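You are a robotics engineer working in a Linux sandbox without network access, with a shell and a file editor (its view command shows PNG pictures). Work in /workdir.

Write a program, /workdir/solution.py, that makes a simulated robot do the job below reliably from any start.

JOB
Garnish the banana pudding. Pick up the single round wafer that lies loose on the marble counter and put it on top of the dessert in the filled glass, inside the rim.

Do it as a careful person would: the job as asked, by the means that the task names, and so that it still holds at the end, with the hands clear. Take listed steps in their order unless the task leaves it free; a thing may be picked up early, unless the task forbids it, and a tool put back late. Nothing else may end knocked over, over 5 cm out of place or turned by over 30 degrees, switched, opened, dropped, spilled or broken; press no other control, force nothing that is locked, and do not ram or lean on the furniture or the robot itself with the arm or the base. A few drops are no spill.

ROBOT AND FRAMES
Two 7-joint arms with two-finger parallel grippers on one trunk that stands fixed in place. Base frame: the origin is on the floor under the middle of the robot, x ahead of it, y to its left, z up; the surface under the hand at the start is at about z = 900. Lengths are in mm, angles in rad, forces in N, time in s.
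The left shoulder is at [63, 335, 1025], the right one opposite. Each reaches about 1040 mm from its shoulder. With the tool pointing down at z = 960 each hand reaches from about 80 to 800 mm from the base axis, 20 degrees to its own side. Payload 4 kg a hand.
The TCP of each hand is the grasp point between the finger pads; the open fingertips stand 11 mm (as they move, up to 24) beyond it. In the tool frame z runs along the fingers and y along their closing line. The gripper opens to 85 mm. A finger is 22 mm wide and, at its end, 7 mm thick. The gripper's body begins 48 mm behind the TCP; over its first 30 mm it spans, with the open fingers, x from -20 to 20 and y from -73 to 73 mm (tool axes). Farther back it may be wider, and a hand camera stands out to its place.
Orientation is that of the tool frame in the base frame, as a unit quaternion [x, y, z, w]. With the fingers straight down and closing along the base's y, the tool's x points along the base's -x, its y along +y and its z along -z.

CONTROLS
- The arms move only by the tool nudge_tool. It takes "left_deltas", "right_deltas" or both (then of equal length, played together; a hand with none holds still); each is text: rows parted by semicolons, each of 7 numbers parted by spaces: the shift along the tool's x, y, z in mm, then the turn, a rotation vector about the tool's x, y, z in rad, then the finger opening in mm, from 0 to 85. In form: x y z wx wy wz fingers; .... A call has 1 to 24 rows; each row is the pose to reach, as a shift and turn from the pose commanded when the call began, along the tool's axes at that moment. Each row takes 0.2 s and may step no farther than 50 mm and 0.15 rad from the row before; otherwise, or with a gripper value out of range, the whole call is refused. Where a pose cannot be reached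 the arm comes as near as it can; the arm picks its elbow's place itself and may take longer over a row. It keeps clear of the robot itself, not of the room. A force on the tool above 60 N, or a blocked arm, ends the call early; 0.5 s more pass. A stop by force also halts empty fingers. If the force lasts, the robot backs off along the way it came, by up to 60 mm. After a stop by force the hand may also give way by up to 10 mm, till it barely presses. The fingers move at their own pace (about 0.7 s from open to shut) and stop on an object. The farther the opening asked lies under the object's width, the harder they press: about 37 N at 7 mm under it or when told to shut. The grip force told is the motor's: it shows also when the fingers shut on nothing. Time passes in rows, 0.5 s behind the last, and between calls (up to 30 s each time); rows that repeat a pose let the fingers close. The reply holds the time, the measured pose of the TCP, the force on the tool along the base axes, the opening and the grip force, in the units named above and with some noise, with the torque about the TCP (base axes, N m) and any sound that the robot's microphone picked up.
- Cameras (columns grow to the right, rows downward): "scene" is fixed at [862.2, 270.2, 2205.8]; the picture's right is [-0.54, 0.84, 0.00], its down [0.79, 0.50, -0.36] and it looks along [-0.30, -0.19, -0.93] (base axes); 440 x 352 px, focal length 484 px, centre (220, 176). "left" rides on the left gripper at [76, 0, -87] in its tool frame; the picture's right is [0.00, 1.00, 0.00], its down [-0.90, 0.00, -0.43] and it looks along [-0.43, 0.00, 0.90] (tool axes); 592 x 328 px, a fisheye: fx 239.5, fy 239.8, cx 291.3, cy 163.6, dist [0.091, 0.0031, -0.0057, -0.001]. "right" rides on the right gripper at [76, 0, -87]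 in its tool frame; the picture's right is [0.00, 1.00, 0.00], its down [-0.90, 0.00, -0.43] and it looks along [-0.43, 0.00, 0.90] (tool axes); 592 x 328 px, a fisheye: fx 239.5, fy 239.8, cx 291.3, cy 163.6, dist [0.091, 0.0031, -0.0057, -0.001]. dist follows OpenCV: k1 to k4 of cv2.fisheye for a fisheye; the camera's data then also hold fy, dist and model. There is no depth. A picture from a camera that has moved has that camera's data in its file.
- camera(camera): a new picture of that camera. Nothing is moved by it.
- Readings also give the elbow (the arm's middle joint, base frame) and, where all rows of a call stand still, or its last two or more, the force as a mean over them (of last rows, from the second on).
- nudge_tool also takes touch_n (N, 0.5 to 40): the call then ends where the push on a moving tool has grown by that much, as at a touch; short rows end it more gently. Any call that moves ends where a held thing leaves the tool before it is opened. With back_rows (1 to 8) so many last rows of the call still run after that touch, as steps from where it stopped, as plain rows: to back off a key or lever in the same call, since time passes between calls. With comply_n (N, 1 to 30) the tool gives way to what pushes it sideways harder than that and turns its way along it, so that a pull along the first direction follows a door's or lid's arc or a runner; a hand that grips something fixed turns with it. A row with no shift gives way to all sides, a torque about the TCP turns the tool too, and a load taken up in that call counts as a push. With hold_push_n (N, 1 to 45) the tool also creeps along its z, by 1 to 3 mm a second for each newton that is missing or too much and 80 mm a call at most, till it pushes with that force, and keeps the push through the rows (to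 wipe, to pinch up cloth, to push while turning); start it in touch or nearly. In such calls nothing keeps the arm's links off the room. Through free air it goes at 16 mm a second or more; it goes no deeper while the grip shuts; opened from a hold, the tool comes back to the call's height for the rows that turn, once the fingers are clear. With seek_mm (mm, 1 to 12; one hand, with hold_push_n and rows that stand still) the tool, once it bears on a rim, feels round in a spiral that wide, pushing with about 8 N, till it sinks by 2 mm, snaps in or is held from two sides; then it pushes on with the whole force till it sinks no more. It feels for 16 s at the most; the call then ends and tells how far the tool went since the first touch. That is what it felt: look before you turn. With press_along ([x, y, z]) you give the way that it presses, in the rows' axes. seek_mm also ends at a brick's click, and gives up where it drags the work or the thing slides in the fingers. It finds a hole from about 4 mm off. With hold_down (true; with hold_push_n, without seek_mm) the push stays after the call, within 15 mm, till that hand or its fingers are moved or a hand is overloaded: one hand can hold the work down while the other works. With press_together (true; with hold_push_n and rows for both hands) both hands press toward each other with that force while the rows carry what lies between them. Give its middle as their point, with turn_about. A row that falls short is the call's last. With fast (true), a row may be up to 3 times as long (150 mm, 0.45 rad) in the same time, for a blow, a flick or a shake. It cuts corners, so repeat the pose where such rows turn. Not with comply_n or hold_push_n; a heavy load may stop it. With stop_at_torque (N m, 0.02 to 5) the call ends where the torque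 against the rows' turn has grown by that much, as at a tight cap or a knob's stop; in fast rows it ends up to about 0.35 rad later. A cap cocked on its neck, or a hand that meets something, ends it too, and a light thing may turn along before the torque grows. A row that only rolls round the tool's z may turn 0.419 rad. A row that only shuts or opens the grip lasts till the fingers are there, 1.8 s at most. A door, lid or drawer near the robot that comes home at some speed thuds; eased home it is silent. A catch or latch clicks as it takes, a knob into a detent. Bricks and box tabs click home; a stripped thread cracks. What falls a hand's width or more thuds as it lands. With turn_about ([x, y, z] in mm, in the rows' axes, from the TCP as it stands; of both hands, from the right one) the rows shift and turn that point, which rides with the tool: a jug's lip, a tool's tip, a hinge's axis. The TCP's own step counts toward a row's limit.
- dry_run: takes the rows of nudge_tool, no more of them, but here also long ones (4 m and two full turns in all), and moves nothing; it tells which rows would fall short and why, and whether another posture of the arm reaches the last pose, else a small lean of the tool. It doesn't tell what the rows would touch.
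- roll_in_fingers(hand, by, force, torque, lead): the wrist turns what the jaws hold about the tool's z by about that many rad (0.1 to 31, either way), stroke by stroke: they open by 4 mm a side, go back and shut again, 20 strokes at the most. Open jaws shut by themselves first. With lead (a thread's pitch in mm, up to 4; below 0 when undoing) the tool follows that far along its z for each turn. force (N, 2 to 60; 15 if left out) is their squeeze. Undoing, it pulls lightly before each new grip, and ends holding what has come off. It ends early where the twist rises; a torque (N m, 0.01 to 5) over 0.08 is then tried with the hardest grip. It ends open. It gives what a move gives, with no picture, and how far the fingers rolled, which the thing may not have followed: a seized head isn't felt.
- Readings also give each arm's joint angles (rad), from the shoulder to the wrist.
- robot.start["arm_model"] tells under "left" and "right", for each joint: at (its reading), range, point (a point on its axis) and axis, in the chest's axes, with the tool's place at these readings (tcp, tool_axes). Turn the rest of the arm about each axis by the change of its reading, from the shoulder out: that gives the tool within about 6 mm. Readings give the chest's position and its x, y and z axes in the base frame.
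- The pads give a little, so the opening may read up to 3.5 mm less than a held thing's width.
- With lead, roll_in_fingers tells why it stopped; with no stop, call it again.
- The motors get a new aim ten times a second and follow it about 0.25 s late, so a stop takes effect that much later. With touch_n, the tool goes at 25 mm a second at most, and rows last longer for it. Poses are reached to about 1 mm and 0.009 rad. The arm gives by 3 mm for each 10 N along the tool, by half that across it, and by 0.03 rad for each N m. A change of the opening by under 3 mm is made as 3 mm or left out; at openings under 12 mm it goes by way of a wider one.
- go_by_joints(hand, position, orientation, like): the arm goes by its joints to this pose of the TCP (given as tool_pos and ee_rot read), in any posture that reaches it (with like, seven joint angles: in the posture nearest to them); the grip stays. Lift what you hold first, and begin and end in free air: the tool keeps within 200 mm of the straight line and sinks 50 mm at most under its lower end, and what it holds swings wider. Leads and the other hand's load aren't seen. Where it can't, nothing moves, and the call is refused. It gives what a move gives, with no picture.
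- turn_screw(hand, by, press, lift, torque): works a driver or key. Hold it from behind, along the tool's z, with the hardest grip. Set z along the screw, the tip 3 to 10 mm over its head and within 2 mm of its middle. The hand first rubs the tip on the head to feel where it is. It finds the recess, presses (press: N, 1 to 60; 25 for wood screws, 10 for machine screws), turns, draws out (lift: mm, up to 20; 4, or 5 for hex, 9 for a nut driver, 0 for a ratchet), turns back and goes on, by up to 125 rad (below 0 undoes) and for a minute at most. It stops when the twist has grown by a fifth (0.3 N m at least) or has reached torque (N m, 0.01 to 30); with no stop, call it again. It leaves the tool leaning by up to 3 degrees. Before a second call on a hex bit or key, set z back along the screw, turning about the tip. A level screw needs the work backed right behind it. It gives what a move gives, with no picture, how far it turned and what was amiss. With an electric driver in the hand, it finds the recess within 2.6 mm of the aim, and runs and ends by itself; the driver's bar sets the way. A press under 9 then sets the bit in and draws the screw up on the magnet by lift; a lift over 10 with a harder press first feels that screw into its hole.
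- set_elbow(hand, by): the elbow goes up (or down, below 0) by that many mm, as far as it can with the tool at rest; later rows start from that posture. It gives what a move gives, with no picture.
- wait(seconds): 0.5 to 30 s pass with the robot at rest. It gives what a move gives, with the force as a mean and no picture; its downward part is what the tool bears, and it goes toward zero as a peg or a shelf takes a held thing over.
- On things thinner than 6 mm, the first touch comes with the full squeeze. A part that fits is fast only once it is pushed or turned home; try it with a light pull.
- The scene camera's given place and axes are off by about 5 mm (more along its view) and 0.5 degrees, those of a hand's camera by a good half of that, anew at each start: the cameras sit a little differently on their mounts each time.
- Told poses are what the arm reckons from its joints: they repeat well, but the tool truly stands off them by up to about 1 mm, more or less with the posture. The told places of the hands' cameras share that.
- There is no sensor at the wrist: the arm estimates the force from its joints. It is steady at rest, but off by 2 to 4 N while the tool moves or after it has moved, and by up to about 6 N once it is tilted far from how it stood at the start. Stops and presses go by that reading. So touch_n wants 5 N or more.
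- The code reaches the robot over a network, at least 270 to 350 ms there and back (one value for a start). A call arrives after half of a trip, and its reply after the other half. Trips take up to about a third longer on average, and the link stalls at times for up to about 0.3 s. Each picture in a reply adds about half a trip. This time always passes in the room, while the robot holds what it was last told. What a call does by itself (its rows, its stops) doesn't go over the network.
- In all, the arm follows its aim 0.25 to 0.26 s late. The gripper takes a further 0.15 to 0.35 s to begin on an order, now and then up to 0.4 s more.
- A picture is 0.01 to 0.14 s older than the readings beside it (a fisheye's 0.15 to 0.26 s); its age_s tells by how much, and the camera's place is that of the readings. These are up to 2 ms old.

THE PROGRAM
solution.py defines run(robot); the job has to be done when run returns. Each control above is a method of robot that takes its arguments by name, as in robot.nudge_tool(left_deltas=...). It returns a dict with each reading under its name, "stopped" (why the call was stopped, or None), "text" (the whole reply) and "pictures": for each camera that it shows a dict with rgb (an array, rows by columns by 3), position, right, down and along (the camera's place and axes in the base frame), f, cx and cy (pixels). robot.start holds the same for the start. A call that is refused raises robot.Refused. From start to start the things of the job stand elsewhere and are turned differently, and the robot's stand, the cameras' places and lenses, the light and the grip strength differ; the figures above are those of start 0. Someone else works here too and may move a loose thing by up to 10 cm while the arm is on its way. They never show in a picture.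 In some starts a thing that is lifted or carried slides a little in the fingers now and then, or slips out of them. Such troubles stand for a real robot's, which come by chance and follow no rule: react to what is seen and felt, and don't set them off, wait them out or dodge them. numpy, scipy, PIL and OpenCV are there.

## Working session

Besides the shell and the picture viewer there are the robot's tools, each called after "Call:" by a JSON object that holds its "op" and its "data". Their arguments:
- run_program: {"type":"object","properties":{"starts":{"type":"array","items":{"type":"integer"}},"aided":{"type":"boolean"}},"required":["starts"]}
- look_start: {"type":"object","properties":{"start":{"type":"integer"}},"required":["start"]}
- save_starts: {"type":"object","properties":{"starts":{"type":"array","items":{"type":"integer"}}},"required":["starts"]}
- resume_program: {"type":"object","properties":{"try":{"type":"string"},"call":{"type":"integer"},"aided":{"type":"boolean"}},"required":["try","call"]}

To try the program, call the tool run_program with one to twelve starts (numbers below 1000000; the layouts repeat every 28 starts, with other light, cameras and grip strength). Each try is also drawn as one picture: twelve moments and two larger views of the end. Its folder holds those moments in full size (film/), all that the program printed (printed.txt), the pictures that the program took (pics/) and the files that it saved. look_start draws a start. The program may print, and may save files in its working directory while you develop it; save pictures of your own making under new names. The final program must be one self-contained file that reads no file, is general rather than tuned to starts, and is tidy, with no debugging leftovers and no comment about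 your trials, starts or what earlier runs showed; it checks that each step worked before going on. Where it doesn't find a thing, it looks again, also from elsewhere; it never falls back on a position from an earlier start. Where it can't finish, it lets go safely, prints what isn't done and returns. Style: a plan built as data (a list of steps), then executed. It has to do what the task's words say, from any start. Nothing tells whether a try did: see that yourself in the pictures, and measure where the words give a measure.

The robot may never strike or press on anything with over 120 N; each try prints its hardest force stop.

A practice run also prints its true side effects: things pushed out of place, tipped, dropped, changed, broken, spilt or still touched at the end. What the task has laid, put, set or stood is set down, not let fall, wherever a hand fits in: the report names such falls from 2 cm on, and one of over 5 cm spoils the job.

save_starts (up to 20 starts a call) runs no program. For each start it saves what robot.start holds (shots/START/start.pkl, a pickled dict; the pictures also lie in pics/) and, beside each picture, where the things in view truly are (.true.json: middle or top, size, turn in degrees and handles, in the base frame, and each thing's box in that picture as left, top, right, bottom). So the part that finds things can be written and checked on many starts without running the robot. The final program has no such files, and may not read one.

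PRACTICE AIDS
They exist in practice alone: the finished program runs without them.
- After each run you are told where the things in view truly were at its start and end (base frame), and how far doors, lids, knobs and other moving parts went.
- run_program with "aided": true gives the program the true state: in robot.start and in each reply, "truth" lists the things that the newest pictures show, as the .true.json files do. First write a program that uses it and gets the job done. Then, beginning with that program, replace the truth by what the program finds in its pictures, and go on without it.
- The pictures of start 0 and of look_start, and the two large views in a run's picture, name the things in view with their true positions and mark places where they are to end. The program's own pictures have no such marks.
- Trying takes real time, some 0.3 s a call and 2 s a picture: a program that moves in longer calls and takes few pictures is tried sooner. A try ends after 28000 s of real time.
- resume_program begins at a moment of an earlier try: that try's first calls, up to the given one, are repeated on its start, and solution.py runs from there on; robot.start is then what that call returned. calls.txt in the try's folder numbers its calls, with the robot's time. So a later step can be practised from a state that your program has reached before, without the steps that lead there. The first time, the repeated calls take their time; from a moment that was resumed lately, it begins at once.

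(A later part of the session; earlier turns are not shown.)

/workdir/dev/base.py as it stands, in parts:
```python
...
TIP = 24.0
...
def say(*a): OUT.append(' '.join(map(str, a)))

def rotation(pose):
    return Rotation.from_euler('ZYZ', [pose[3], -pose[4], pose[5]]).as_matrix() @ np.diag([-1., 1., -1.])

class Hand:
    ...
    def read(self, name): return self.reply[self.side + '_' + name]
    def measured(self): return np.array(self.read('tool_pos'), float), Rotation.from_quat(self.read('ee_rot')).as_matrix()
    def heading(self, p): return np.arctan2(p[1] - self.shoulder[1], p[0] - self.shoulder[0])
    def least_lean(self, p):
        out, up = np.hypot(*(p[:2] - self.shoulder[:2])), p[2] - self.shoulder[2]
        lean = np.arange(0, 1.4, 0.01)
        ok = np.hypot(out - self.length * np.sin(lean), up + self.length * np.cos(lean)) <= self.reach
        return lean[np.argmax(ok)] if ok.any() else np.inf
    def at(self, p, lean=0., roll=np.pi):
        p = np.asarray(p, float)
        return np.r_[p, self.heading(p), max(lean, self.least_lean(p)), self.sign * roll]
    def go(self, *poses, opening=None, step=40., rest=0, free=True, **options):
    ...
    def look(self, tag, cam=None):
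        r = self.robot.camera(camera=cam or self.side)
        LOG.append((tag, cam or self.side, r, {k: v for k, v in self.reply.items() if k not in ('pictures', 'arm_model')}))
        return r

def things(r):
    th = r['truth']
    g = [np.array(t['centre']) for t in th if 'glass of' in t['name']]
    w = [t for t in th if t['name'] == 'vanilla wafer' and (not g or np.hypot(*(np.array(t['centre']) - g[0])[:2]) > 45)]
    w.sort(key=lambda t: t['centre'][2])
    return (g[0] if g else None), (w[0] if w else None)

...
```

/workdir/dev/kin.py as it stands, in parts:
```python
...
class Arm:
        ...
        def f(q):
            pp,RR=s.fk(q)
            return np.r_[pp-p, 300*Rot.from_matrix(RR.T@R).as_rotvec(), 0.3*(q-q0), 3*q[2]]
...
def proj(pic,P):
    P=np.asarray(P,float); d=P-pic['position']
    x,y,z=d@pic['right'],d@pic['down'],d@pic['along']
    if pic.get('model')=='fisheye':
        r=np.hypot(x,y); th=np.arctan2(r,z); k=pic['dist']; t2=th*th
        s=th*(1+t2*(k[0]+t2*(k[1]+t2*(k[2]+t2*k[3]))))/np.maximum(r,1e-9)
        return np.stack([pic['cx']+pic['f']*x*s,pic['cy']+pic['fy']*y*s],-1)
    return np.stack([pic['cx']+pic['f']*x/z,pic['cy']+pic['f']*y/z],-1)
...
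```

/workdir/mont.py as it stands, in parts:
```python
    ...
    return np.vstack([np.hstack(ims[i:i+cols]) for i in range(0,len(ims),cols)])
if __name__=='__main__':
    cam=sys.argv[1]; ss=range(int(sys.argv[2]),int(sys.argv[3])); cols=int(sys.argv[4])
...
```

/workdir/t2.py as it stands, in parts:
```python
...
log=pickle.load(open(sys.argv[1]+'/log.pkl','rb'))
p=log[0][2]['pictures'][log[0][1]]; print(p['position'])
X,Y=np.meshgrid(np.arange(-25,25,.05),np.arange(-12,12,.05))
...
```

```bash
cd /workdir; cat > dev/ortho.py <<'EOF'
import sys, pickle, numpy as np, cv2
sys.path.insert(0,'/workdir/dev'); sys.path.insert(0,'/workdir')
from kin import *
def ortho(pic, c, half=22, res=0.15, yaw=0):
    a=np.arange(-half,half,res); X,Y=np.meshgrid(a,-a)
    cs,sn=np.cos(yaw),np.sin(yaw)
    P=np.stack([c[0]+cs*X-sn*Y,c[1]+sn*X+cs*Y,np.full_like(X,c[2])],-1)
    uv=proj(pic,P).astype(np.float32)
    return cv2.remap(np.ascontiguousarray(pic['rgb']),uv[...,0],uv[...,1],cv2.INTER_CUBIC)
def loose(r):
    th=r['truth']; g=[np.array(t['centre']) for t in th if 'glass of' in t['name']]
    w=[t for t in th if t['name']=='vanilla wafer' and t['centre'][2]<950]
    return w[0] if w else None
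if __name__=='__main__':
    ims=[]
    for run in sys.argv[1:]:
        L=pickle.load(open('runs/%s/log.pkl'%run,'rb'))
        for tag,cam,r,last in L:
            if tag in('above','near'):
                t=loose(r)
                if t is None: continue
                c=np.array(t['centre'],float); c[2]-=2
                im=ortho(r['pictures'][cam],c,yaw=np.radians(t['yaw']))
                cv2.putText(im,'%s %s %d'%(run[4:],tag,t['yaw']),(2,12),0,.4,(0,0,255)); ims.append(im)
                print(run,tag,t)
    n=len(ims); cols=5; ims+=[ims[0]*0]*(-n%cols)
    cv2.imwrite('v/a.png',np.vstack([np.hstack(ims[i:i+cols]) for i in range(0,len(ims),cols)])[...,::-1])
EOF
python dev/ortho.py 009_start0 010_start1 010_start2 010_start6 010_start11 | cut -c1-260 | head -5
```

```text
009_start0 above {'name': 'vanilla wafer', 'centre': [432.0, 143.0, 904.0], 'size': [29.0, 28.0, 8.0], 'yaw': -116.0, 'tilt': 0, 'foot_top_z': [900.0, 908.0]}
010_start1 above {'name': 'vanilla wafer', 'centre': [426.0, -108.0, 904.0], 'size': [29.0, 28.0, 8.0], 'yaw': -12.0, 'tilt': 0, 'foot_top_z': [900.0, 908.0]}
010_start1 near {'name': 'vanilla wafer', 'centre': [426.0, -108.0, 904.0], 'size': [29.0, 28.0, 8.0], 'yaw': -12.0, 'tilt': 0, 'foot_top_z': [900.0, 908.0]}
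010_start1 above {'name': 'vanilla wafer', 'centre': [459.0, -129.0, 904.0], 'size': [29.0, 28.0, 8.0], 'yaw': -46.0, 'tilt': 0, 'foot_top_z': [900.0, 908.0]}
010_start1 near {'name': 'vanilla wafer', 'centre': [459.0, -129.0, 904.0], 'size': [29.0, 28.0, 8.0], 'yaw': -46.0, 'tilt': 0, 'foot_top_z': [900.0, 908.0]}
```

View /workdir/v/a.png

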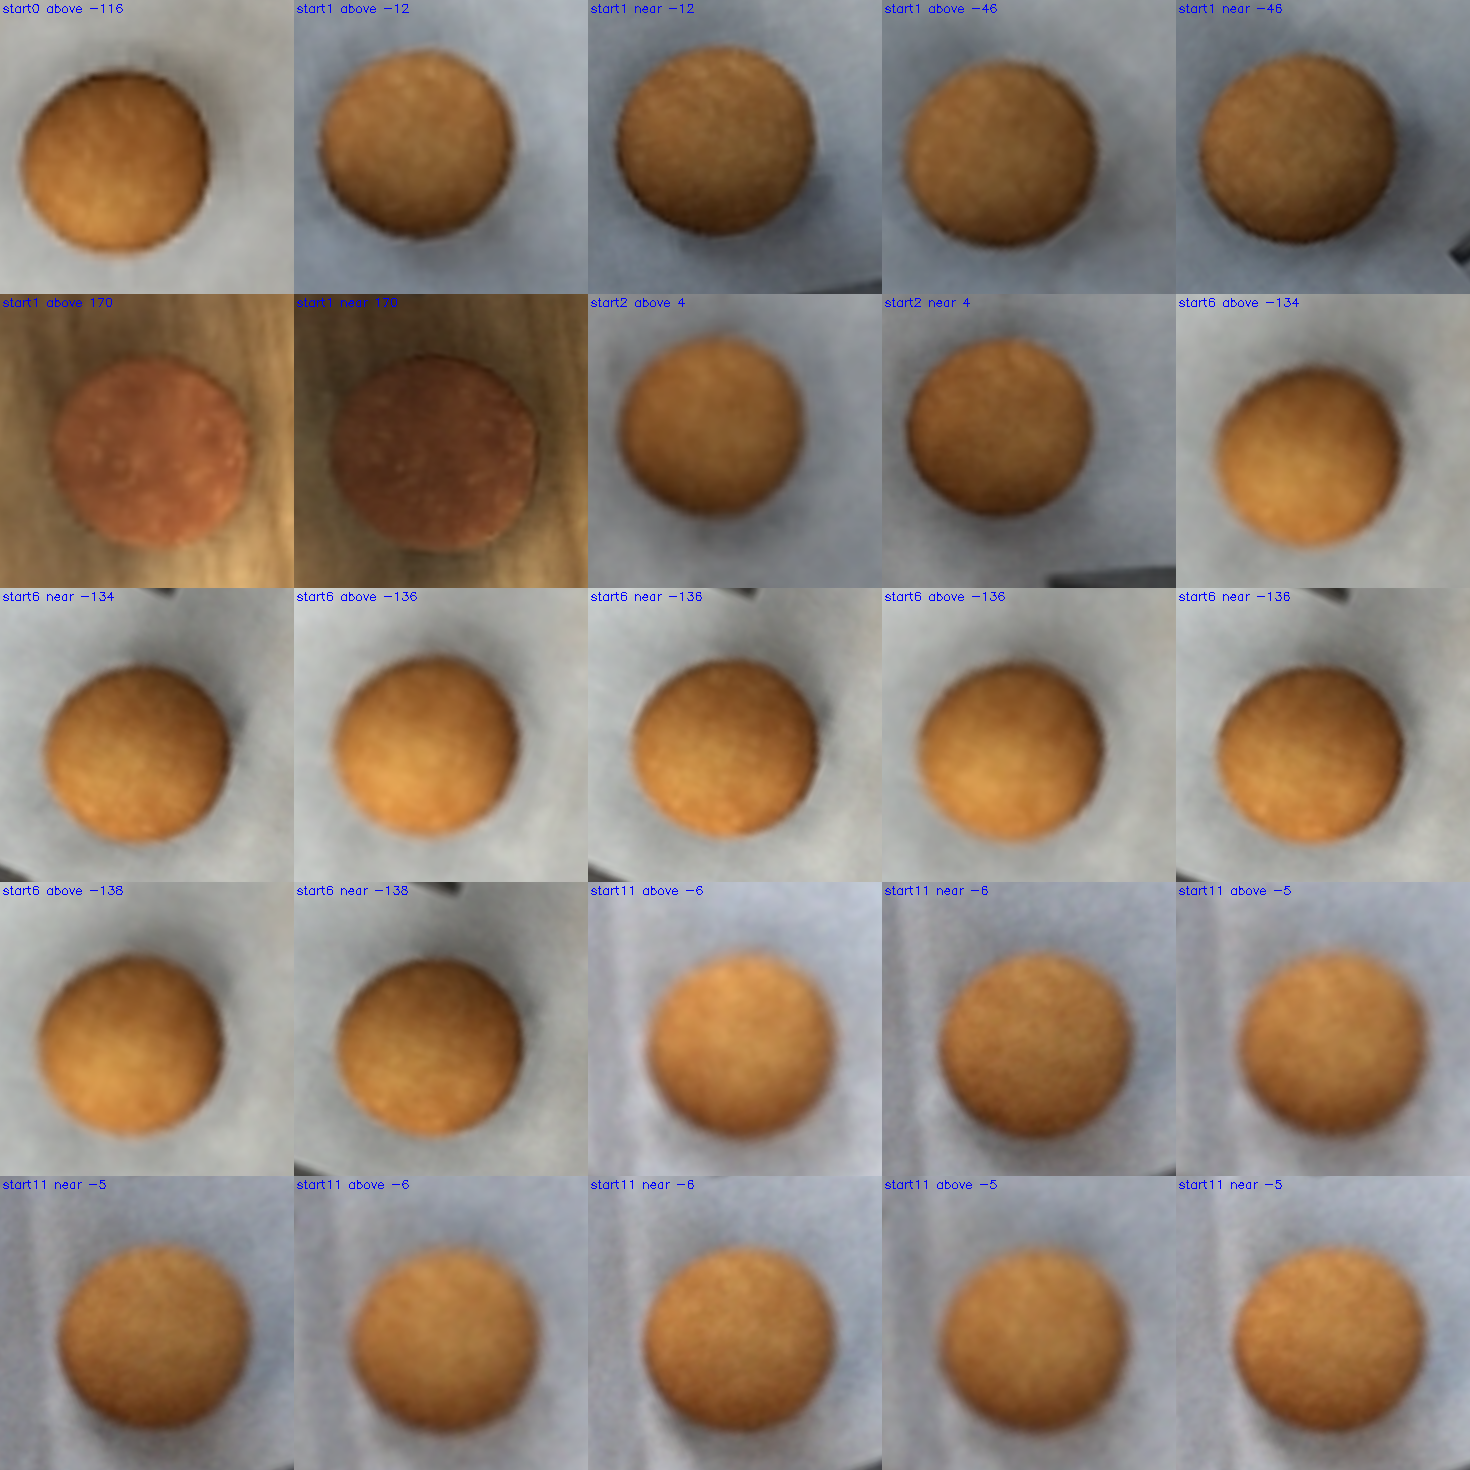

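```bash
cd /workdir; cat > dev/outl.py <<'EOF'
import sys, pickle, numpy as np, cv2
sys.path.insert(0,'/workdir/dev')
from kin import *
from ortho import loose
def sample(pic,P,img):
    uv=proj(pic,P).astype(np.float32)
    return cv2.remap(img,uv[...,0],uv[...,1],cv2.INTER_CUBIC,borderMode=cv2.BORDER_REPLICATE)
ang=np.linspace(0,2*np.pi,120,endpoint=False); rad=np.arange(8,21,0.1)
def outline(pic,c,mode='B'):
    rgb=pic['rgb'].astype(np.float32); c=np.array(c,float)
    for it in range(4):
        P=c+np.stack([np.outer(np.cos(ang),rad),np.outer(np.sin(ang),rad),np.zeros((len(ang),len(rad)))],-1)
        s=sample(pic,P,rgb)
        if mode=='B': v=s[...,2]
        elif mode=='RB': v=s[...,2]-s[...,0]
        elif mode=='Y': v=s@[.299,.587,.114]
        elif mode=='BR': v=s[...,2]-0.3*s[...,0]
        from scipy.ndimage import gaussian_filter1d
        g=gaussian_filter1d(v,4,axis=1,order=1)
        k=np.clip(g.argmax(1),1,len(rad)-2); i=np.arange(len(ang))
        a,b,d=g[i,k-1],g[i,k],g[i,k+1]
        r=rad[k]+0.1*0.5*(a-d)/np.minimum(a-2*b+d,-1e-9)
        H=np.stack([np.ones_like(ang)]+[f(n*ang) for n in range(1,8) for f in (np.cos,np.sin)],1)
        co=np.linalg.lstsq(H,r,rcond=None)[0]
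        c[:2]+=co[1:3]
    return c,r,co
if __name__=='__main__':
  for mode in ['B','BR']:
    print(mode); R=[]
    for run in sys.argv[1:]:
        L=pickle.load(open('runs/%s/log.pkl'%run,'rb'))
        for tag,cam,r,last in L:
            if tag in('above','near'):
                t=loose(r)
                if t is None or t['tilt']>5: continue
                c=np.array(t['centre'],float); c[2]-=2.5
                cc,rr,co=outline(r['pictures'][cam],c,mode)
                z=[(co[2*n-1]+1j*co[2*n])*np.exp(-1j*n*np.radians(t['yaw'])) for n in range(2,8)]
                print(run,tag,np.round(cc-c,1)[:2],'r %.2f'%co[0],' '.join('%.2f/%4.0f'%(abs(q),np.degrees(np.angle(q))/n) for n,q in zip(range(2,8),z)))
EOF
python dev/outl.py 009_start0 010_start1 010_start2 010_start6 010_start11
```

```text
B
009_start0 above [-0.3  5.2] r 14.09 0.30/  20 0.18/ -57 0.07/  45 0.06/ -31 0.04/  -0 0.02/ -20
010_start1 above [-3.2  1.1] r 14.45 0.27/  13 0.15/  56 0.05/  15 0.05/  -8 0.01/  27 0.03/  19
010_start1 near [-2.3  1.4] r 14.69 0.43/  13 0.10/ -60 0.07/  20 0.02/ -29 0.05/ -16 0.03/  12
010_start1 above [-3.7  2.1] r 14.41 0.33/  15 0.17/ -54 0.07/ -45 0.01/   4 0.07/  16 0.05/ -19
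010_start1 near [-2.5  2.3] r 14.62 0.49/  26 0.17/ -59 0.03/ -38 0.03/  13 0.04/ -29 0.04/  -7
010_start2 above [-3.4  1.8] r 13.81 0.30/  21 0.17/ -59 0.12/   8 0.01/ -26 0.07/ -19 0.04/ -10
010_start2 near [-4.2  1.7] r 13.75 0.35/  11 0.06/ -58 0.06/  14 0.05/ -28 0.03/ -14 0.04/   4
010_start6 above [-0.1  3.2] r 13.78 0.29/  24 0.14/  57 0.15/ -26 0.01/   6 0.04/  -8 0.06/   8
010_start6 near [-0.9  3.1] r 13.70 0.32/   6 0.13/  53 0.09/ -19 0.06/  27 0.06/   7 0.03/  -1
010_start6 above [0.5 2.7] r 13.77 0.27/  26 0.16/  57 0.10/ -23 0.02/   3 0.08/   8 0.06/  13
010_start6 near [-0.2  2.4] r 13.72 0.35/   2 0.17/  59 0.07/ -20 0.01/ -31 0.03/   5 0.01/  11
010_start6 above [0.3 3.6] r 13.78 0.29/  18 0.15/ -60 0.09/ -24 0.03/ -16 0.05/   5 0.08/  13
010_start6 near [-0.6  3.4] r 13.71 0.36/   4 0.15/  57 0.09/ -23 0.04/  34 0.06/  -1 0.04/  10
010_start6 above [0.2 3.5] r 13.78 0.27/  16 0.14/ -56 0.06/ -24 0.02/  21 0.01/  -3 0.02/  18
010_start6 near [-0.4  3.1] r 13.72 0.34/   4 0.15/  54 0.06/ -21 0.04/  35 0.04/   5 0.03/  10
010_start11 above [ 1.  -2.8] r 14.10 0.23/  23 0.26/ -52 0.08/  11 0.02/  11 0.05/  27 0.05/ -25
010_start11 near [ 1.2 -2.7] r 14.29 0.46/  19 0.11/  56 0.04/  13 0.04/  28 0.05/ -14 0.02/ -19
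010_start11 above [ 1.6 -2.5] r 14.08 0.23/  15 0.14/  52 0.12/  30 0.05/  33 0.04/ -15 0.02/   3
010_start11 near [ 1.3 -2.4] r 14.22 0.48/  18 0.18/  57 0.04/  31 0.01/   5 0.05/  -9 0.03/   2
010_start11 above [ 0.7 -2.9] r 14.08 0.31/  34 0.29/ -51 0.07/   1 0.13/  20 0.08/ -29 0.10/  -7
010_start11 near [ 0.8 -2.6] r 14.25 0.43/  23 0.12/ -58 0.06/  41 0.01/ -13 0.08/  -8 0.08/   0
010_start11 above [ 0.9 -2.8] r 14.05 0.33/  26 0.27/ -52 0.03/   2 0.07/  -8 0.03/  22 0.02/  -2
010_start11 near [ 1.1 -2.6] r 14.24 0.41/  21 0.12/ -59 0.06/  20 0.02/  35 0.05/ -17 0.03/   3
BR
009_start0 above [-0.3  5.2] r 14.07 0.30/  20 0.18/ -57 0.07/  45 0.06/ -31 0.04/  -1 0.02/ -22
010_start1 above [-3.2  1.1] r 14.41 0.28/  15 0.15/  58 0.05/  13 0.04/  -7 0.01/ -29 0.02/  19
010_start1 near [-2.3  1.4] r 14.66 0.44/  14 0.12/ -60 0.06/  19 0.02/ -26 0.04/ -15 0.03/  14
010_start1 above [-3.7  2.1] r 14.39 0.32/  15 0.16/ -55 0.07/ -44 0.01/  11 0.07/  17 0.04/ -17
010_start1 near [-2.5  2.3] r 14.60 0.48/  27 0.16/ -59 0.03/ -43 0.02/  12 0.03/  29 0.03/  -8
010_start2 above [-3.4  1.8] r 13.76 0.31/  21 0.16/ -59 0.09/   8 0.01/ -24 0.05/ -18 0.03/  -9
010_start2 near [-4.2  1.7] r 13.71 0.37/  12 0.08/ -57 0.06/  11 0.03/ -27 0.02/ -15 0.03/   1
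010_start6 above [-0.1  3.2] r 13.74 0.28/  22 0.16/  57 0.13/ -25 0.00/ -16 0.03/  -7 0.05/   8
010_start6 near [-0.9  3.1] r 13.66 0.33/   5 0.14/  57 0.06/ -18 0.04/  23 0.04/   5 0.02/   2
010_start6 above [0.5 2.7] r 13.75 0.27/  25 0.16/  57 0.08/ -23 0.02/   6 0.06/   7 0.06/  14
010_start6 near [-0.2  2.4] r 13.71 0.35/   4 0.16/  59 0.06/ -20 0.01/ -29 0.02/   4 0.01/   9
010_start6 above [0.3 3.7] r 13.74 0.29/  17 0.15/  60 0.07/ -25 0.04/ -14 0.04/   5 0.08/  13
010_start6 near [-0.6  3.4] r 13.69 0.36/   5 0.15/  57 0.08/ -23 0.03/  33 0.06/  -2 0.04/  11
010_start6 above [0.2 3.5] r 13.76 0.27/  16 0.13/ -56 0.05/ -25 0.02/  21 0.01/ -16 0.02/  17
010_start6 near [-0.4  3.1] r 13.71 0.34/   6 0.14/  55 0.05/ -21 0.02/  35 0.03/   5 0.03/  11
010_start11 above [ 1.  -2.8] r 14.02 0.25/  15 0.23/ -55 0.07/  15 0.01/  -1 0.04/  28 0.03/  22
010_start11 near [ 1.2 -2.7] r 14.26 0.44/  20 0.12/  57 0.03/  13 0.03/  32 0.04/ -13 0.03/ -20
010_start11 above [ 1.6 -2.5] r 14.02 0.25/  16 0.13/  56 0.11/  27 0.05/  30 0.03/ -14 0.03/   6
010_start11 near [ 1.3 -2.3] r 14.20 0.45/  18 0.16/  59 0.04/  28 0.02/   3 0.04/  -6 0.01/   6
010_start11 above [ 0.7 -2.9] r 14.02 0.31/  29 0.27/ -53 0.03/   6 0.08/  17 0.06/ -30 0.06/  -5
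010_start11 near [ 0.8 -2.6] r 14.21 0.42/  23 0.15/ -60 0.06/  44 0.02/ -11 0.06/  -8 0.07/   0
010_start11 above [ 0.9 -2.8] r 14.00 0.32/  25 0.26/ -54 0.02/  15 0.07/  -8 0.03/  15 0.03/  -2
010_start11 near [ 1.1 -2.6] r 14.19 0.41/  21 0.12/ -59 0.05/  16 0.02/  29 0.04/ -22 0.02/   4
```

```bash
cd /workdir; cat > t4.py <<'EOF'
import pickle, numpy as np, cv2
ims=[]
for run in ['010_start1','010_start6']:
    L=pickle.load(open('runs/%s/log.pkl'%run,'rb')); seen=set()
    for tag,cam,r,last in L:
        if tag in('above','near') and tag not in seen:
            seen.add(tag); ims.append(cv2.resize(r['pictures'][cam]['rgb'][100:328,146:446],None,fx=2.4,fy=2.4,interpolation=cv2.INTER_CUBIC))
cv2.imwrite('v/a.png',np.vstack([np.hstack(ims[:2]),np.hstack(ims[2:])])[...,::-1])
import json,glob
for s in range(28):
    t=json.load(open(glob.glob('shots/%d/pics/*scene*.true.json'%s)[0]))
    t=t if isinstance(t,list) else t.get('things',t)
    g=[x for x in t if 'glass of' in x['name']][0]; w=[x for x in t if x['name']=='vanilla wafer' and x['centre'][2]<915][0]
    print(s,g['centre'][:2],(np.array(w['centre'])-g['centre'])[:2],w['yaw'],w['size'],end=' | ' if s%2==0 else '\n')
for x in t: print({k:v for k,v in x.items() if k in('name','size','yaw')},np.array(x.get('centre',x.get('top')))-np.r_[g['centre'][:2],0])
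EOF
python t4.py
```

```text
0 [765.0, 23.0] [-333.  120.] -116.0 [29.0, 28.0, 8.0] | 1 [865.0, -77.0] [-439.  -31.] -12.0 [29.0, 28.0, 8.0]
2 [815.0, -27.0] [-276.  133.] 4.0 [29.0, 28.0, 8.0] | 3 [865.0, -77.0] [-379.  -20.] 4.0 [29.0, 28.0, 8.0]
4 [815.0, -77.0] [-287.    2.] 110.0 [29.0, 28.0, 8.0] | 5 [865.0, -77.0] [-295.   88.] 115.0 [29.0, 28.0, 8.0]
6 [865.0, -27.0] [-368.  257.] -134.0 [29.0, 28.0, 8.0] | 7 [815.0, 23.0] [-293.   64.] -139.0 [29.0, 28.0, 8.0]
8 [765.0, -77.0] [-375.  315.] -92.0 [29.0, 28.0, 8.0] | 9 [765.0, -77.0] [-255.  255.] -121.0 [29.0, 28.0, 8.0]
10 [815.0, -77.0] [-287.  -85.] 31.0 [29.0, 28.0, 8.0] | 11 [865.0, 23.0] [-468.  200.] -6.0 [29.0, 28.0, 8.0]
12 [765.0, -77.0] [-289.  263.] -170.0 [29.0, 28.0, 8.0] | 13 [815.0, -27.0] [-243.  132.] -177.0 [29.0, 28.0, 8.0]
14 [865.0, 23.0] [-366.   11.] -46.0 [29.0, 28.0, 8.0] | 15 [815.0, -77.0] [-342.   -5.] 60.0 [29.0, 28.0, 8.0]
16 [815.0, -77.0] [-427. -151.] 154.0 [29.0, 28.0, 8.0] | 17 [815.0, -77.0] [-304.  214.] -13.0 [29.0, 28.0, 8.0]
18 [865.0, -77.0] [-302. -121.] 71.0 [29.0, 28.0, 8.0] | 19 [765.0, 23.0] [-363. -101.] -125.0 [29.0, 28.0, 8.0]
20 [815.0, -27.0] [-376.  231.] 168.0 [29.0, 28.0, 8.0] | 21 [815.0, 23.0] [-434.   61.] 88.0 [29.0, 28.0, 8.0]
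22 [865.0, 23.0] [-382.  -41.] 170.0 [29.0, 28.0, 8.0] | 23 [815.0, -77.0] [-470.  133.] -32.0 [29.0, 28.0, 8.0]
24 [815.0, -77.0] [-463.  -58.] -92.0 [29.0, 28.0, 8.0] | 25 [815.0, -77.0] [-317.  -22.] 7.0 [29.0, 28.0, 8.0]
26 [815.0, 23.0] [-444.  169.] -37.0 [29.0, 28.0, 8.0] | 27 [815.0, 23.0] [-276.   64.] 161.0 [29.0, 28.0, 8.0]
{'name': 'vanilla wafer', 'size': [29.0, 28.0, 8.0], 'yaw': 161.0} [-276.   64.  904.]
{'name': 'glass of banana pudding', 'size': [89.0, 89.0, 120.0], 'yaw': -92.0} [  0.   0. 980.]
```

View /workdir/v/a.png

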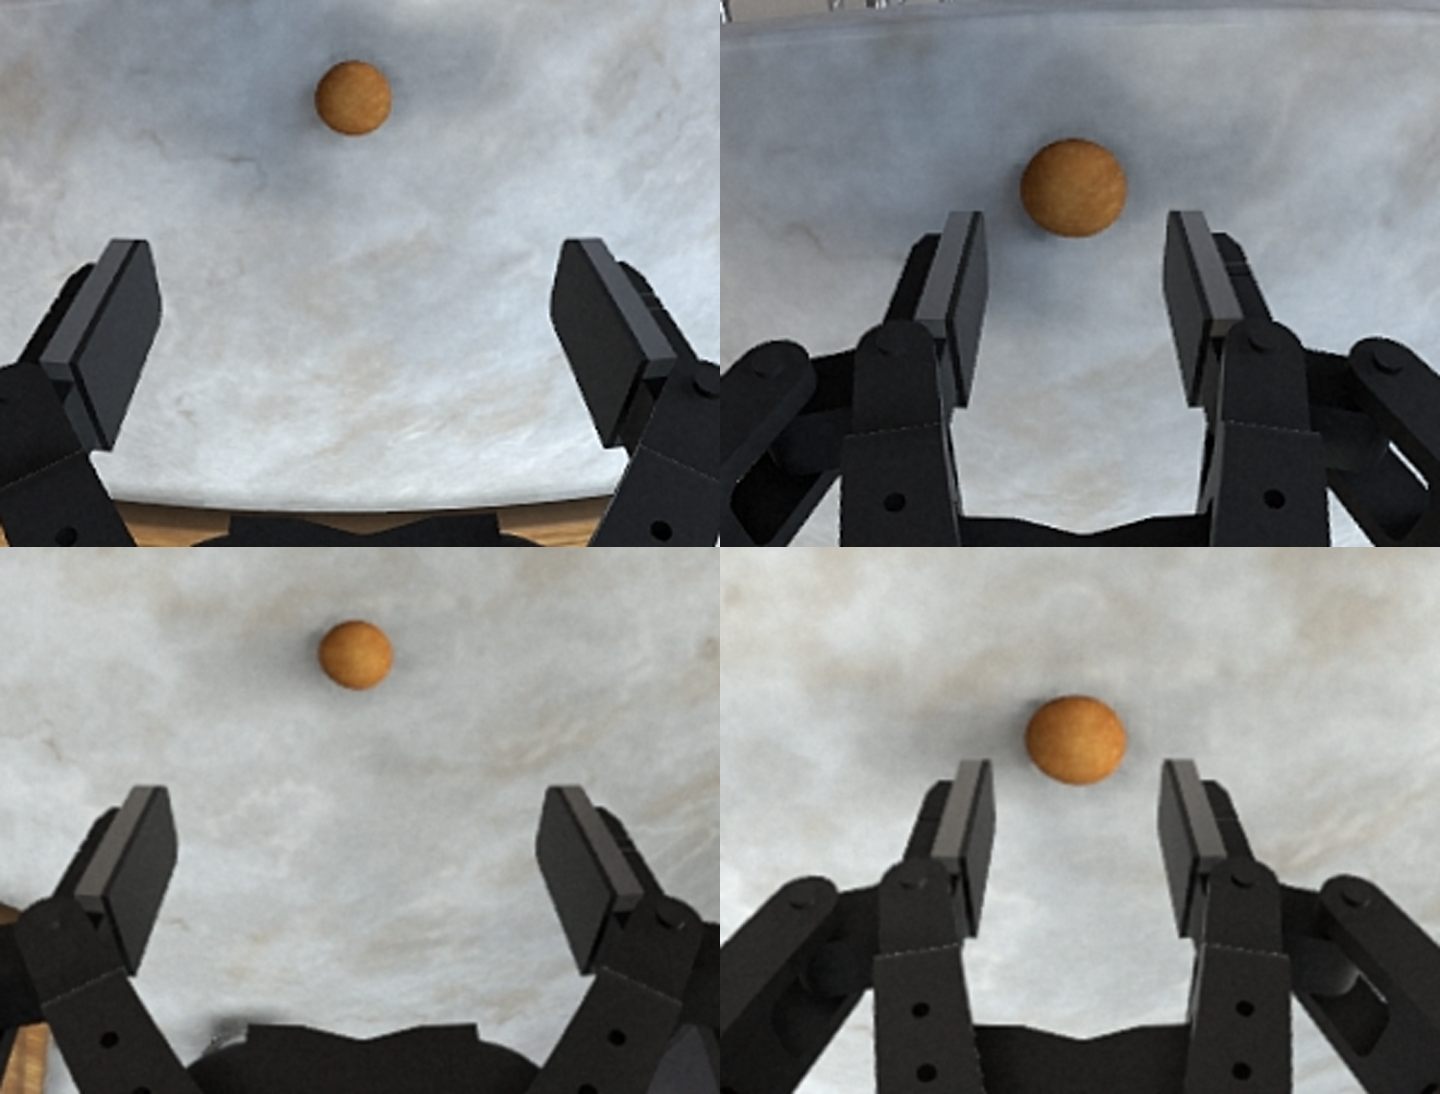

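View /workdir/start0/pics/000_scene.png

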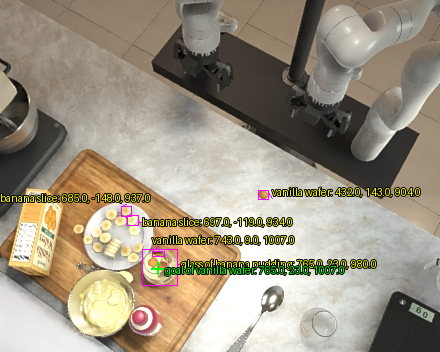

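```bash
cd /workdir; cat > dev/e10.py <<'EOF'
def job(robot):
    Z = np.array([0, 0, 1.]); Z6 = np.r_[Z, 0, 0, 0]
    g, t = things(robot.start); g0 = g; w = np.array(t['centre'])
    hands = [Hand(robot, s) for s in ('left', 'right')]
    rim = np.r_[g[:2], 1040.]
    h = min(hands, key=lambda h: h.least_lean(rim) + 5 * h.least_lean(np.r_[w[:2], 960]))
    o = [x for x in hands if x is not h][0]
    mount = h.axes.T @ (robot.start['pictures'][h.side]['position'] - h.tcp)
    o.go(o.at([300, o.sign * 400, 1200], 0, 0.6))
    h.look('start', 'scene')
    u = np.array([np.cos(h.heading(rim)), np.sin(h.heading(rim)), 0]); v = np.array([-u[1], u[0], 0])
    def under(p, up, lean, roll):
        pose = h.at(p + up * Z, lean, roll)
        pose[:2] -= (rotation(pose) @ (mount - [0, 0, TIP]))[:2]
        return pose
    def seen(tag):
        g, t = things(h.look(tag)); say(tag, g, t and (t['centre'], t['yaw'], t['tilt'])); return g, t
    def st(): return 'z%.1f w%.1f g%.1f F%.0f' % (h.measured()[0][2], h.read('grip_width'), h.read('grasp_force'), h.read('contact_force')[2])
    def track(tag):
        nonlocal w
        t = seen(tag)[1]
        if t is not None:
            if np.linalg.norm(np.array(t['centre']) - w) > 5: print('MOVED', tag, np.array(t['centre']) - w)
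            w = np.array(t['centre'])
        return t
    for attempt in range(5):
        h.go(h.at(w + 90 * Z), opening=85, rest=1); t = track('A')
        if t is None: print('LOST'); return
        base = t['foot_top_z'][0]; low = 26 if base < 910 else 60
        h.go(under(w, low, 0, np.pi + 1.2), rest=1); track('B')
        h.go(under(w, low, 0, np.pi - 1.2), rest=1); track('C')
        if attempt == 0:
            h.go(h.at(w + 45 * Z, 0.7), rest=1); track('D')
            h.go(h.at(rim - 220 * u + 40 * Z, 0.5))
            for k, (back, side, up) in enumerate([(70, 0, 110), (30, 45, 55), (30, -45, 55), (70, 0, 40)]):
                h.go(h.at(rim - back * u + side * v + up * Z, 0.6), rest=1)
                g = seen('survey%d' % k)[0]
                if np.linalg.norm(g - g0) > 3: print('GLASS MOVED', k, g - g0); g0 = g
                rim = np.r_[g[:2], 1040.]
            h.go(h.at(rim - 200 * u + 40 * Z, 0.3), h.at(w + 90 * Z), rest=1); t = track('A2')
        rel = [40, 40, 90, 0, 40][attempt]
        for k in range(3):
            roll = (h.sign * (np.radians(t['yaw'] - rel) - h.heading(w)) - np.pi / 2) % np.pi + np.pi / 2
            P = lambda z: h.at([w[0], w[1], base + z], 0, roll)
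            old = w
            h.go(P(25), opening=38, rest=1); t = track('near')
            if np.linalg.norm(old - w) < 5: break
        h.go(P(20), P(5), rest=1)
        h.go(P(-6), step=1.5, touch_n=6); out = [st()]; Pc = h.pose.copy()
        if w[0] < 450:
            line = rotation(Pc)[:, 1]; line *= np.sign(line[0])
            h.go(Pc + 2.5 * Z6, opening=31.5, rest=2)
            Pc[:3] += 12 * line; h.go(Pc + 2.5 * Z6, step=4); Pc[:3] -= 1.5 * line
            h.go(Pc + 2.5 * Z6)
        h.go(Pc - 2.3 * Z6, opening=31.5, rest=3, free=False); out += [st()]
        yaw = seen('down')[1]['yaw']
        h.go(h.pose, opening=25, rest=3, free=False); out += [st()]
        h.go(h.pose + 12 * Z6, step=3, free=False); out += [st()]
        print('try', attempt, 'rel %.0f' % ((yaw - np.degrees(h.pose[3] + h.pose[5])) % 180), ' | '.join(out))
        seen('lifted')
        lean = h.least_lean(rim + 15 * Z + 8 * u)
        stage = h.at(rim - 90 * u + 22 * Z, lean)
        d = np.linalg.norm(stage[:2] - w[:2])
        first = h.pose + (stage - h.pose) * 0.1; first[2] = base + 35
        mid = h.pose + (stage - h.pose) * max(0.15, 1 - 110 / d); mid[2] = max(950, base + 45); mid[5] = stage[5]
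        ok = h.read('grasp_force') > 2 and h.go(first, mid, stage, step=30)
        if ok:
            g, _ = seen('stage')
            if np.linalg.norm(g - g0) > 3: print('GLASS MOVED stage', g - g0); g0 = g
            rim = np.r_[g[:2], 1040.]
            ok = h.go(h.at(rim + 6 * u + 15 * Z, lean), step=20, rest=1)
        if ok:
            g, _ = seen('over'); rim = np.r_[g[:2], 1040.]
            if np.linalg.norm(g - g0) > 3: print('GLASS MOVED over', g - g0); g0 = g
            ok = h.go(h.at(rim + 6 * u + 2.5 * Z, lean), step=4, rest=1)
        if ok and h.read('grasp_force') > 2:
            seen('in'); print('in', st())
            h.go(h.pose, opening=30.5, rest=3)
            h.go(h.at(rim + 4 * u + 25 * Z, lean), step=8)
            break
        print('SLIP', np.round(h.pose[:3]), st(), h.reply['t'])
        p = h.pose.copy(); p[2] = max(p[2], 1060); h.go(p, opening=85)
        seen('slipped')
        h.go(h.at([350, h.sign * 300, 1150], 0, 2.))
        t = things(h.look('find', 'scene'))[1]
        if t is None: print('LOST'); return
        w = np.array(t['centre']); print('at', w, t['tilt'])
    h.go(h.at(rim - 70 * u + 40 * Z, 0.6), opening=85, rest=1)
    r = h.look('after')
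    print('END', [(np.array(t['centre']) - np.r_[g[:2], 0]).tolist() + [t['tilt']] for t in r['truth'] if 'wafer' in t['name']][:1])
    h.go(h.at(rim - 250 * u + 130 * Z, 0.3))
EOF
cat dev/base.py dev/e10.py > solution.py
```

```text
(no output)
```

Call:
{"op": "run_program", "data": {"starts": [1,6,11,23,13,16], "aided": true}}

```text
start 1: the program ran to its end; ended at 75 s after 44 calls; force stops 0; side effects: none; picture: runs/015_start1/film.png
truly, at the start (base frame, mm): vanilla wafer middle [426.0, -108.0, 904.0], turned -12.0 degrees; glass of banana pudding middle [865.0, -77.0, 980.0], turned -92.0 degrees
truly, at the end (base frame, mm): vanilla wafer middle [882.0, -72.0, 1015.0], turned 48.0 degrees; glass of banana pudding middle [865.0, -77.0, 980.0], turned -92.0 degrees; vanilla wafer middle [867.0, -90.0, 1005.0], turned -92.0 degrees; vanilla wafer middle [863.0, -61.0, 1009.0], turned -114.0 degrees; banana slice middle [785.0, -248.0, 937.0], turned 74.0 degrees; banana slice middle [797.0, -219.0, 934.0], turned -38.0 degrees; banana slice middle [817.0, -198.0, 931.0], turned -120.0 degrees; vanilla wafer middle [876.0, -59.0, 999.0], turned 62.0 degrees; banana slice middle [816.0, -246.0, 931.0], turned 46.0 degrees; banana slice middle [816.0, -276.0, 939.0], turned -150.0 degrees; banana slice middle [851.0, -159.0, 936.0], turned 159.0 degrees; embossed plate middle [852.0, -224.0, 929.0], turned -78.0 degrees; banana slice middle [868.0, -218.0, 939.0], turned 99.0 degrees; banana slice middle [880.0, -154.0, 940.0], turned -10.0 degrees; banana slice middle [847.0, -271.0, 932.0], turned 129.0 degrees; banana slice middle [878.0, -216.0, 940.0], turned -81.0 degrees
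truly, parts that move: kitchen scale tare button slides from 0 (shut) to 2 (open) mm: -0 at the start, -0 to -0 on the way, -0 at the end; left dish cupboard door turns from 0 (shut) to 108 (open) degrees: 0 at the start, 0 to 0 on the way, 0 at the end
try 0 rel 39 z922.7 w38.0 g0.2 F0 | z923.3 w31.9 g0.4 F6 | z923.7 w27.6 g6.5 F6 | z932.7 w27.6 g6.6 F0
in z1062.2 w27.6 g6.6 F0
END [[17.0, 5.0, 1015.0, 51]]

start 6: the program ran to its end; ended at 71 s after 41 calls; force stops 0; side effects: none; picture: runs/015_start6/film.png
truly, at the start (base frame, mm): vanilla wafer middle [497.0, 230.0, 904.0], turned -134.0 degrees; glass of banana pudding middle [865.0, -27.0, 980.0], turned -92.0 degrees
truly, at the end (base frame, mm): vanilla wafer middle [873.0, -42.0, 1013.0], turned 178.0 degrees; glass of banana pudding middle [865.0, -27.0, 980.0], turned -92.0 degrees; vanilla wafer middle [843.0, -41.0, 1007.0], turned -62.0 degrees; vanilla wafer middle [863.0, -11.0, 1009.0], turned -114.0 degrees; vanilla wafer middle [876.0, -9.0, 999.0], turned 62.0 degrees; vanilla wafer middle [867.0, -40.0, 1005.0], turned -92.0 degrees; can cap middle [991.0, 26.0, 1108.0], turned -58.0 degrees; banana slice middle [851.0, -109.0, 936.0], turned 159.0 degrees; banana slice middle [817.0, -148.0, 931.0], turned -120.0 degrees; banana slice middle [797.0, -169.0, 934.0], turned -38.0 degrees; serving spoon middle [856.0, 251.0, 913.0], turned -6.0 degrees; banana slice middle [880.0, -104.0, 940.0], turned -10.0 degrees; banana slice middle [785.0, -198.0, 937.0], turned 74.0 degrees; whipped cream can middle [991.0, 26.0, 1004.0], turned -58.0 degrees; banana slice middle [876.0, -134.0, 932.0], turned 74.0 degrees; stemless glass middle [770.0, 390.0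, 960.0], turned -92.0 degrees
truly, parts that move: kitchen scale tare button slides from 0 (shut) to 2 (open) mm: -0 at the start, -0 to -0 on the way, -0 at the end; top utensil unit drawer slides from 0 (shut) to 475 (open) mm: 0 at the start, 0 to 0 on the way, 0 at the end; second utensil unit drawer slides from 0 (shut) to 475 (open) mm: 0 at the start, 0 to 0 on the way, 0 at the end
try 0 rel 40 z923.2 w37.5 g0.1 F1 | z923.7 w32.1 g1.2 F5 | z924.1 w27.6 g5.8 F6 | z932.6 w27.6 g6.7 F-2
in z1060.0 w27.6 g6.9 F2
END [[8.0, -15.0, 1013.0, 21]]

start 11: the program ran to its end; ended at 114 s after 64 calls; force stops 0; side effects: none; picture: runs/015_start11/film.png
truly, at the start (base frame, mm): vanilla wafer middle [397.0, 223.0, 904.0], turned -6.0 degrees; glass of banana pudding middle [865.0, 23.0, 980.0], turned -92.0 degrees
truly, at the end (base frame, mm): vanilla wafer middle [869.0, 14.0, 1015.0], turned -108.0 degrees; glass of banana pudding middle [865.0, 23.0, 980.0], turned -92.0 degrees; vanilla wafer middle [843.0, 9.0, 1007.0], turned -62.0 degrees; vanilla wafer middle [863.0, 39.0, 1009.0], turned -114.0 degrees; vanilla wafer middle [867.0, 10.0, 1005.0], turned -92.0 degrees; vanilla wafer middle [876.0, 41.0, 999.0], turned 62.0 degrees; can cap middle [991.0, 76.0, 1108.0], turned -58.0 degrees; banana slice middle [851.0, -59.0, 936.0], turned 159.0 degrees; banana slice middle [817.0, -98.0, 931.0], turned -120.0 degrees; banana slice middle [797.0, -119.0, 934.0], turned -38.0 degrees; banana slice middle [880.0, -54.0, 940.0], turned -10.0 degrees; banana slice middle [785.0, -148.0, 937.0], turned 74.0 degrees; serving spoon middle [856.0, 301.0, 913.0], turned -6.0 degrees; banana slice middle [876.0, -84.0,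 932.0], turned 74.0 degrees; whipped cream can middle [991.0, 76.0, 1004.0], turned -58.0 degrees; banana slice middle [816.0, -146.0, 931.0], turned 46.0 degrees
truly, parts that move: kitchen scale tare button slides from 0 (shut) to 2 (open) mm: -0 at the start, -0 to -0 on the way, -0 at the end; top utensil unit drawer slides from 0 (shut) to 475 (open) mm: 0 at the start, 0 to 0 on the way, 0 at the end; left dish cupboard door turns from 0 (shut) to 108 (open) degrees: 0 at the start, 0 to 0 on the way, 0 at the end
try 0 rel 41 z922.7 w38.0 g0.1 F-0 | z923.4 w32.0 g0.0 F7 | z923.8 w27.7 g11.7 F6 | z932.4 w27.7 g11.6 F-1
SLIP [663. 111. 948.] z969.1 w23.8 g0.0 F-2 62.7
at [665.  92. 904.] 180
try 1 rel 40 z922.9 w38.0 g0.7 F-0 | z923.2 w32.0 g0.4 F4 | z923.7 w27.7 g7.6 F5 | z932.6 w27.7 g6.9 F-1
in z1061.5 w27.1 g6.2 F-1
END [[4.0, -9.0, 1015.0, 149]]

start 23: the program ran to its end; ended at 108 s after 64 calls; force stops 0; side effects: none; picture: runs/015_start23/film.png
truly, at the start (base frame, mm): vanilla wafer middle [345.0, 56.0, 904.0], turned -32.0 degrees; glass of banana pudding middle [815.0, -77.0, 980.0], turned -92.0 degrees
truly, at the end (base frame, mm): vanilla wafer middle [831.0, -72.0, 1015.0], turned -154.0 degrees; glass of banana pudding middle [815.0, -77.0, 980.0], turned -92.0 degrees; vanilla wafer middle [793.0, -91.0, 1007.0], turned -62.0 degrees; banana slice middle [735.0, -248.0, 937.0], turned 74.0 degrees; vanilla wafer middle [817.0, -90.0, 1005.0], turned -92.0 degrees; vanilla wafer middle [813.0, -61.0, 1009.0], turned -114.0 degrees; banana slice middle [747.0, -219.0, 934.0], turned -38.0 degrees; banana slice middle [767.0, -198.0, 931.0], turned -120.0 degrees; vanilla wafer middle [826.0, -59.0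, 999.0], turned 62.0 degrees; banana slice middle [766.0, -246.0, 931.0], turned 46.0 degrees; banana slice middle [766.0, -276.0, 939.0], turned -150.0 degrees; banana slice middle [801.0, -159.0, 936.0], turned 159.0 degrees; measuring jug middle [425.0, 590.0, 972.0], turned -80.0 degrees; embossed plate middle [802.0, -224.0, 929.0], turned -78.0 degrees; banana slice middle [818.0, -218.0, 939.0], turned 99.0 degrees; banana slice middle [797.0, -271.0, 932.0], turned 129.0 degrees
truly, parts that move: kitchen scale tare button slides from 0 (shut) to 2 (open) mm: -0 at the start, -0 to -0 on the way, -0 at the end; left dish cupboard door turns from 0 (shut) to 108 (open) degrees: 0 at the start, 0 to 0 on the way, 0 at the end
try 0 rel 40 z922.1 w38.4 g0.1 F3 | z923.0 w31.6 g0.6 F5 | z923.4 w27.6 g9.2 F8 | z931.3 w27.6 g9.0 F-2
SLIP [615. -56. 949.] z971.4 w24.8 g0.1 F-2 58.1
at [597. -52. 904.] 0
try 1 rel 40 z922.1 w37.7 g0.1 F1 | z922.7 w30.0 g1.9 F4 | z923.0 w27.6 g12.1 F5 | z931.8 w27.6 g11.1 F-2
in z1063.8 w27.6 g11.9 F2
END [[16.0, 5.0, 1015.0, 58]]

start 13: the program ran to its end; ended at 108 s after 61 calls; force stops 0; side effects: none; picture: runs/015_start13/film.png
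truly, at the start (base frame, mm): vanilla wafer middle [572.0, 105.0, 904.0], turned -177.0 degrees; glass of banana pudding middle [815.0, -27.0, 980.0], turned -92.0 degrees
truly, at the end (base frame, mm): vanilla wafer middle [826.0, -31.0, 1018.0], turned 54.0 degrees; glass of banana pudding middle [816.0, -27.0, 980.0], turned -92.0 degrees; vanilla wafer middle [794.0, -41.0, 1007.0], turned -62.0 degrees; banana slice middle [735.0, -198.0, 937.0], turned 74.0 degrees; banana slice middle [747.0, -169.0, 934.0], turned -38.0 degrees; vanilla wafer middle [818.0, -40.0, 1005.0], turned -92.0 degrees; vanilla wafer middle [814.0, -11.0, 1009.0], turned -113.0 degrees; banana slice middle [767.0, -148.0, 931.0], turned -120.0 degrees; banana slice middle [766.0, -196.0, 931.0], turned 46.0 degrees; banana slice middle [766.0, -226.0, 939.0], turned -150.0 degrees; vanilla wafer middle [827.0, -9.0, 999.0], turned 62.0 degrees; banana slice middle [801.0, -109.0, 936.0], turned 159.0 degrees; embossed plate middle [802.0, -174.0, 929.0], turned -78.0 degrees; banana slice middle [818.0, -168.0, 939.0], turned 99.0 degrees; banana slice middle [797.0, -221.0, 931.0], turned 129.0 degrees; banana slice middle [828.0, -166.0, 940.0], turned -81.0 degrees
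truly, parts that move: kitchen scale tare button slides from 0 (shut) to 2 (open) mm: -0 at the start, -0 to -0 on the way, -0 at the end; top utensil unit drawer slides from 0 (shut) to 475 (open) mm: 0 at the start, 0 to 0 on the way, 0 at the end
try 0 rel 40 z922.1 w38.0 g0.6 F6 | z922.9 w31.6 g1.5 F10 | z923.3 w27.6 g9.1 F12 | z927.9 w27.6 g8.4 F0
SLIP [ 733.  -61. 1057.] z1077.4 w27.6 g9.1 F0 56.8
at [733. -61. 924.] 180
try 1 rel 40 z945.1 w37.6 g0.1 F2 | z945.2 w31.6 g0.1 F5 | z945.5 w27.2 g6.7 F6 | z954.3 w27.2 g5.8 F-1
in z1063.2 w27.2 g6.7 F1
END [[10.0, -4.0, 1018.0, 132]]

start 16: the program ran to its end; ended at 114 s after 64 calls; force stops 0; side effects: none; picture: runs/015_start16/film.png
truly, at the start (base frame, mm): vanilla wafer middle [388.0, -228.0, 904.0], turned 154.0 degrees; glass of banana pudding middle [815.0, -77.0, 980.0], turned -92.0 degrees
truly, at the end (base frame, mm): vanilla wafer middle [826.0, -91.0, 1013.0], turned -147.0 degrees; glass of banana pudding middle [815.0, -77.0, 980.0], turned -92.0 degrees; vanilla wafer middle [793.0, -91.0, 1007.0], turned -62.0 degrees; banana slice middle [735.0, -248.0, 937.0], turned 74.0 degrees; vanilla wafer middle [817.0, -90.0, 1005.0], turned -92.0 degrees; vanilla wafer middle [813.0, -61.0, 1009.0], turned -114.0 degrees; banana slice middle [747.0, -219.0, 934.0], turned -38.0 degrees; banana slice middle [767.0, -198.0, 931.0], turned -120.0 degrees; vanilla wafer middle [826.0, -59.0, 999.0], turned 61.0 degrees; banana slice middle [766.0, -246.0, 931.0], turned 46.0 degrees; banana slice middle [766.0, -276.0, 939.0], turned -150.0 degrees; banana slice middle [801.0, -159.0, 936.0], turned 159.0 degrees; measuring jug middle [425.0, 590.0, 972.0], turned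 -80.0 degrees; embossed plate middle [802.0, -224.0, 929.0], turned -78.0 degrees; banana slice middle [818.0, -218.0, 939.0], turned 99.0 degrees; banana slice middle [797.0, -271.0, 932.0], turned 129.0 degrees
truly, parts that move: kitchen scale tare button slides from 0 (shut) to 2 (open) mm: -0 at the start, -0 to -0 on the way, -0 at the end
try 0 rel 38 z922.7 w37.5 g0.0 F2 | z923.7 w32.1 g0.4 F9 | z924.1 w27.5 g8.9 F8 | z932.5 w27.5 g9.0 F-1
SLIP [ 688. -120. 1016.] z1038.3 w24.3 g0.1 F-1 62.9
at [664. -99. 924.] 143
try 1 rel 40 z942.8 w38.1 g0.1 F2 | z943.2 w32.1 g0.0 F5 | z943.6 w27.3 g9.2 F5 | z952.3 w27.5 g6.7 F-0
in z1063.3 w27.3 g6.5 F2
END [[11.0, -14.0, 1013.0, 152]]
```

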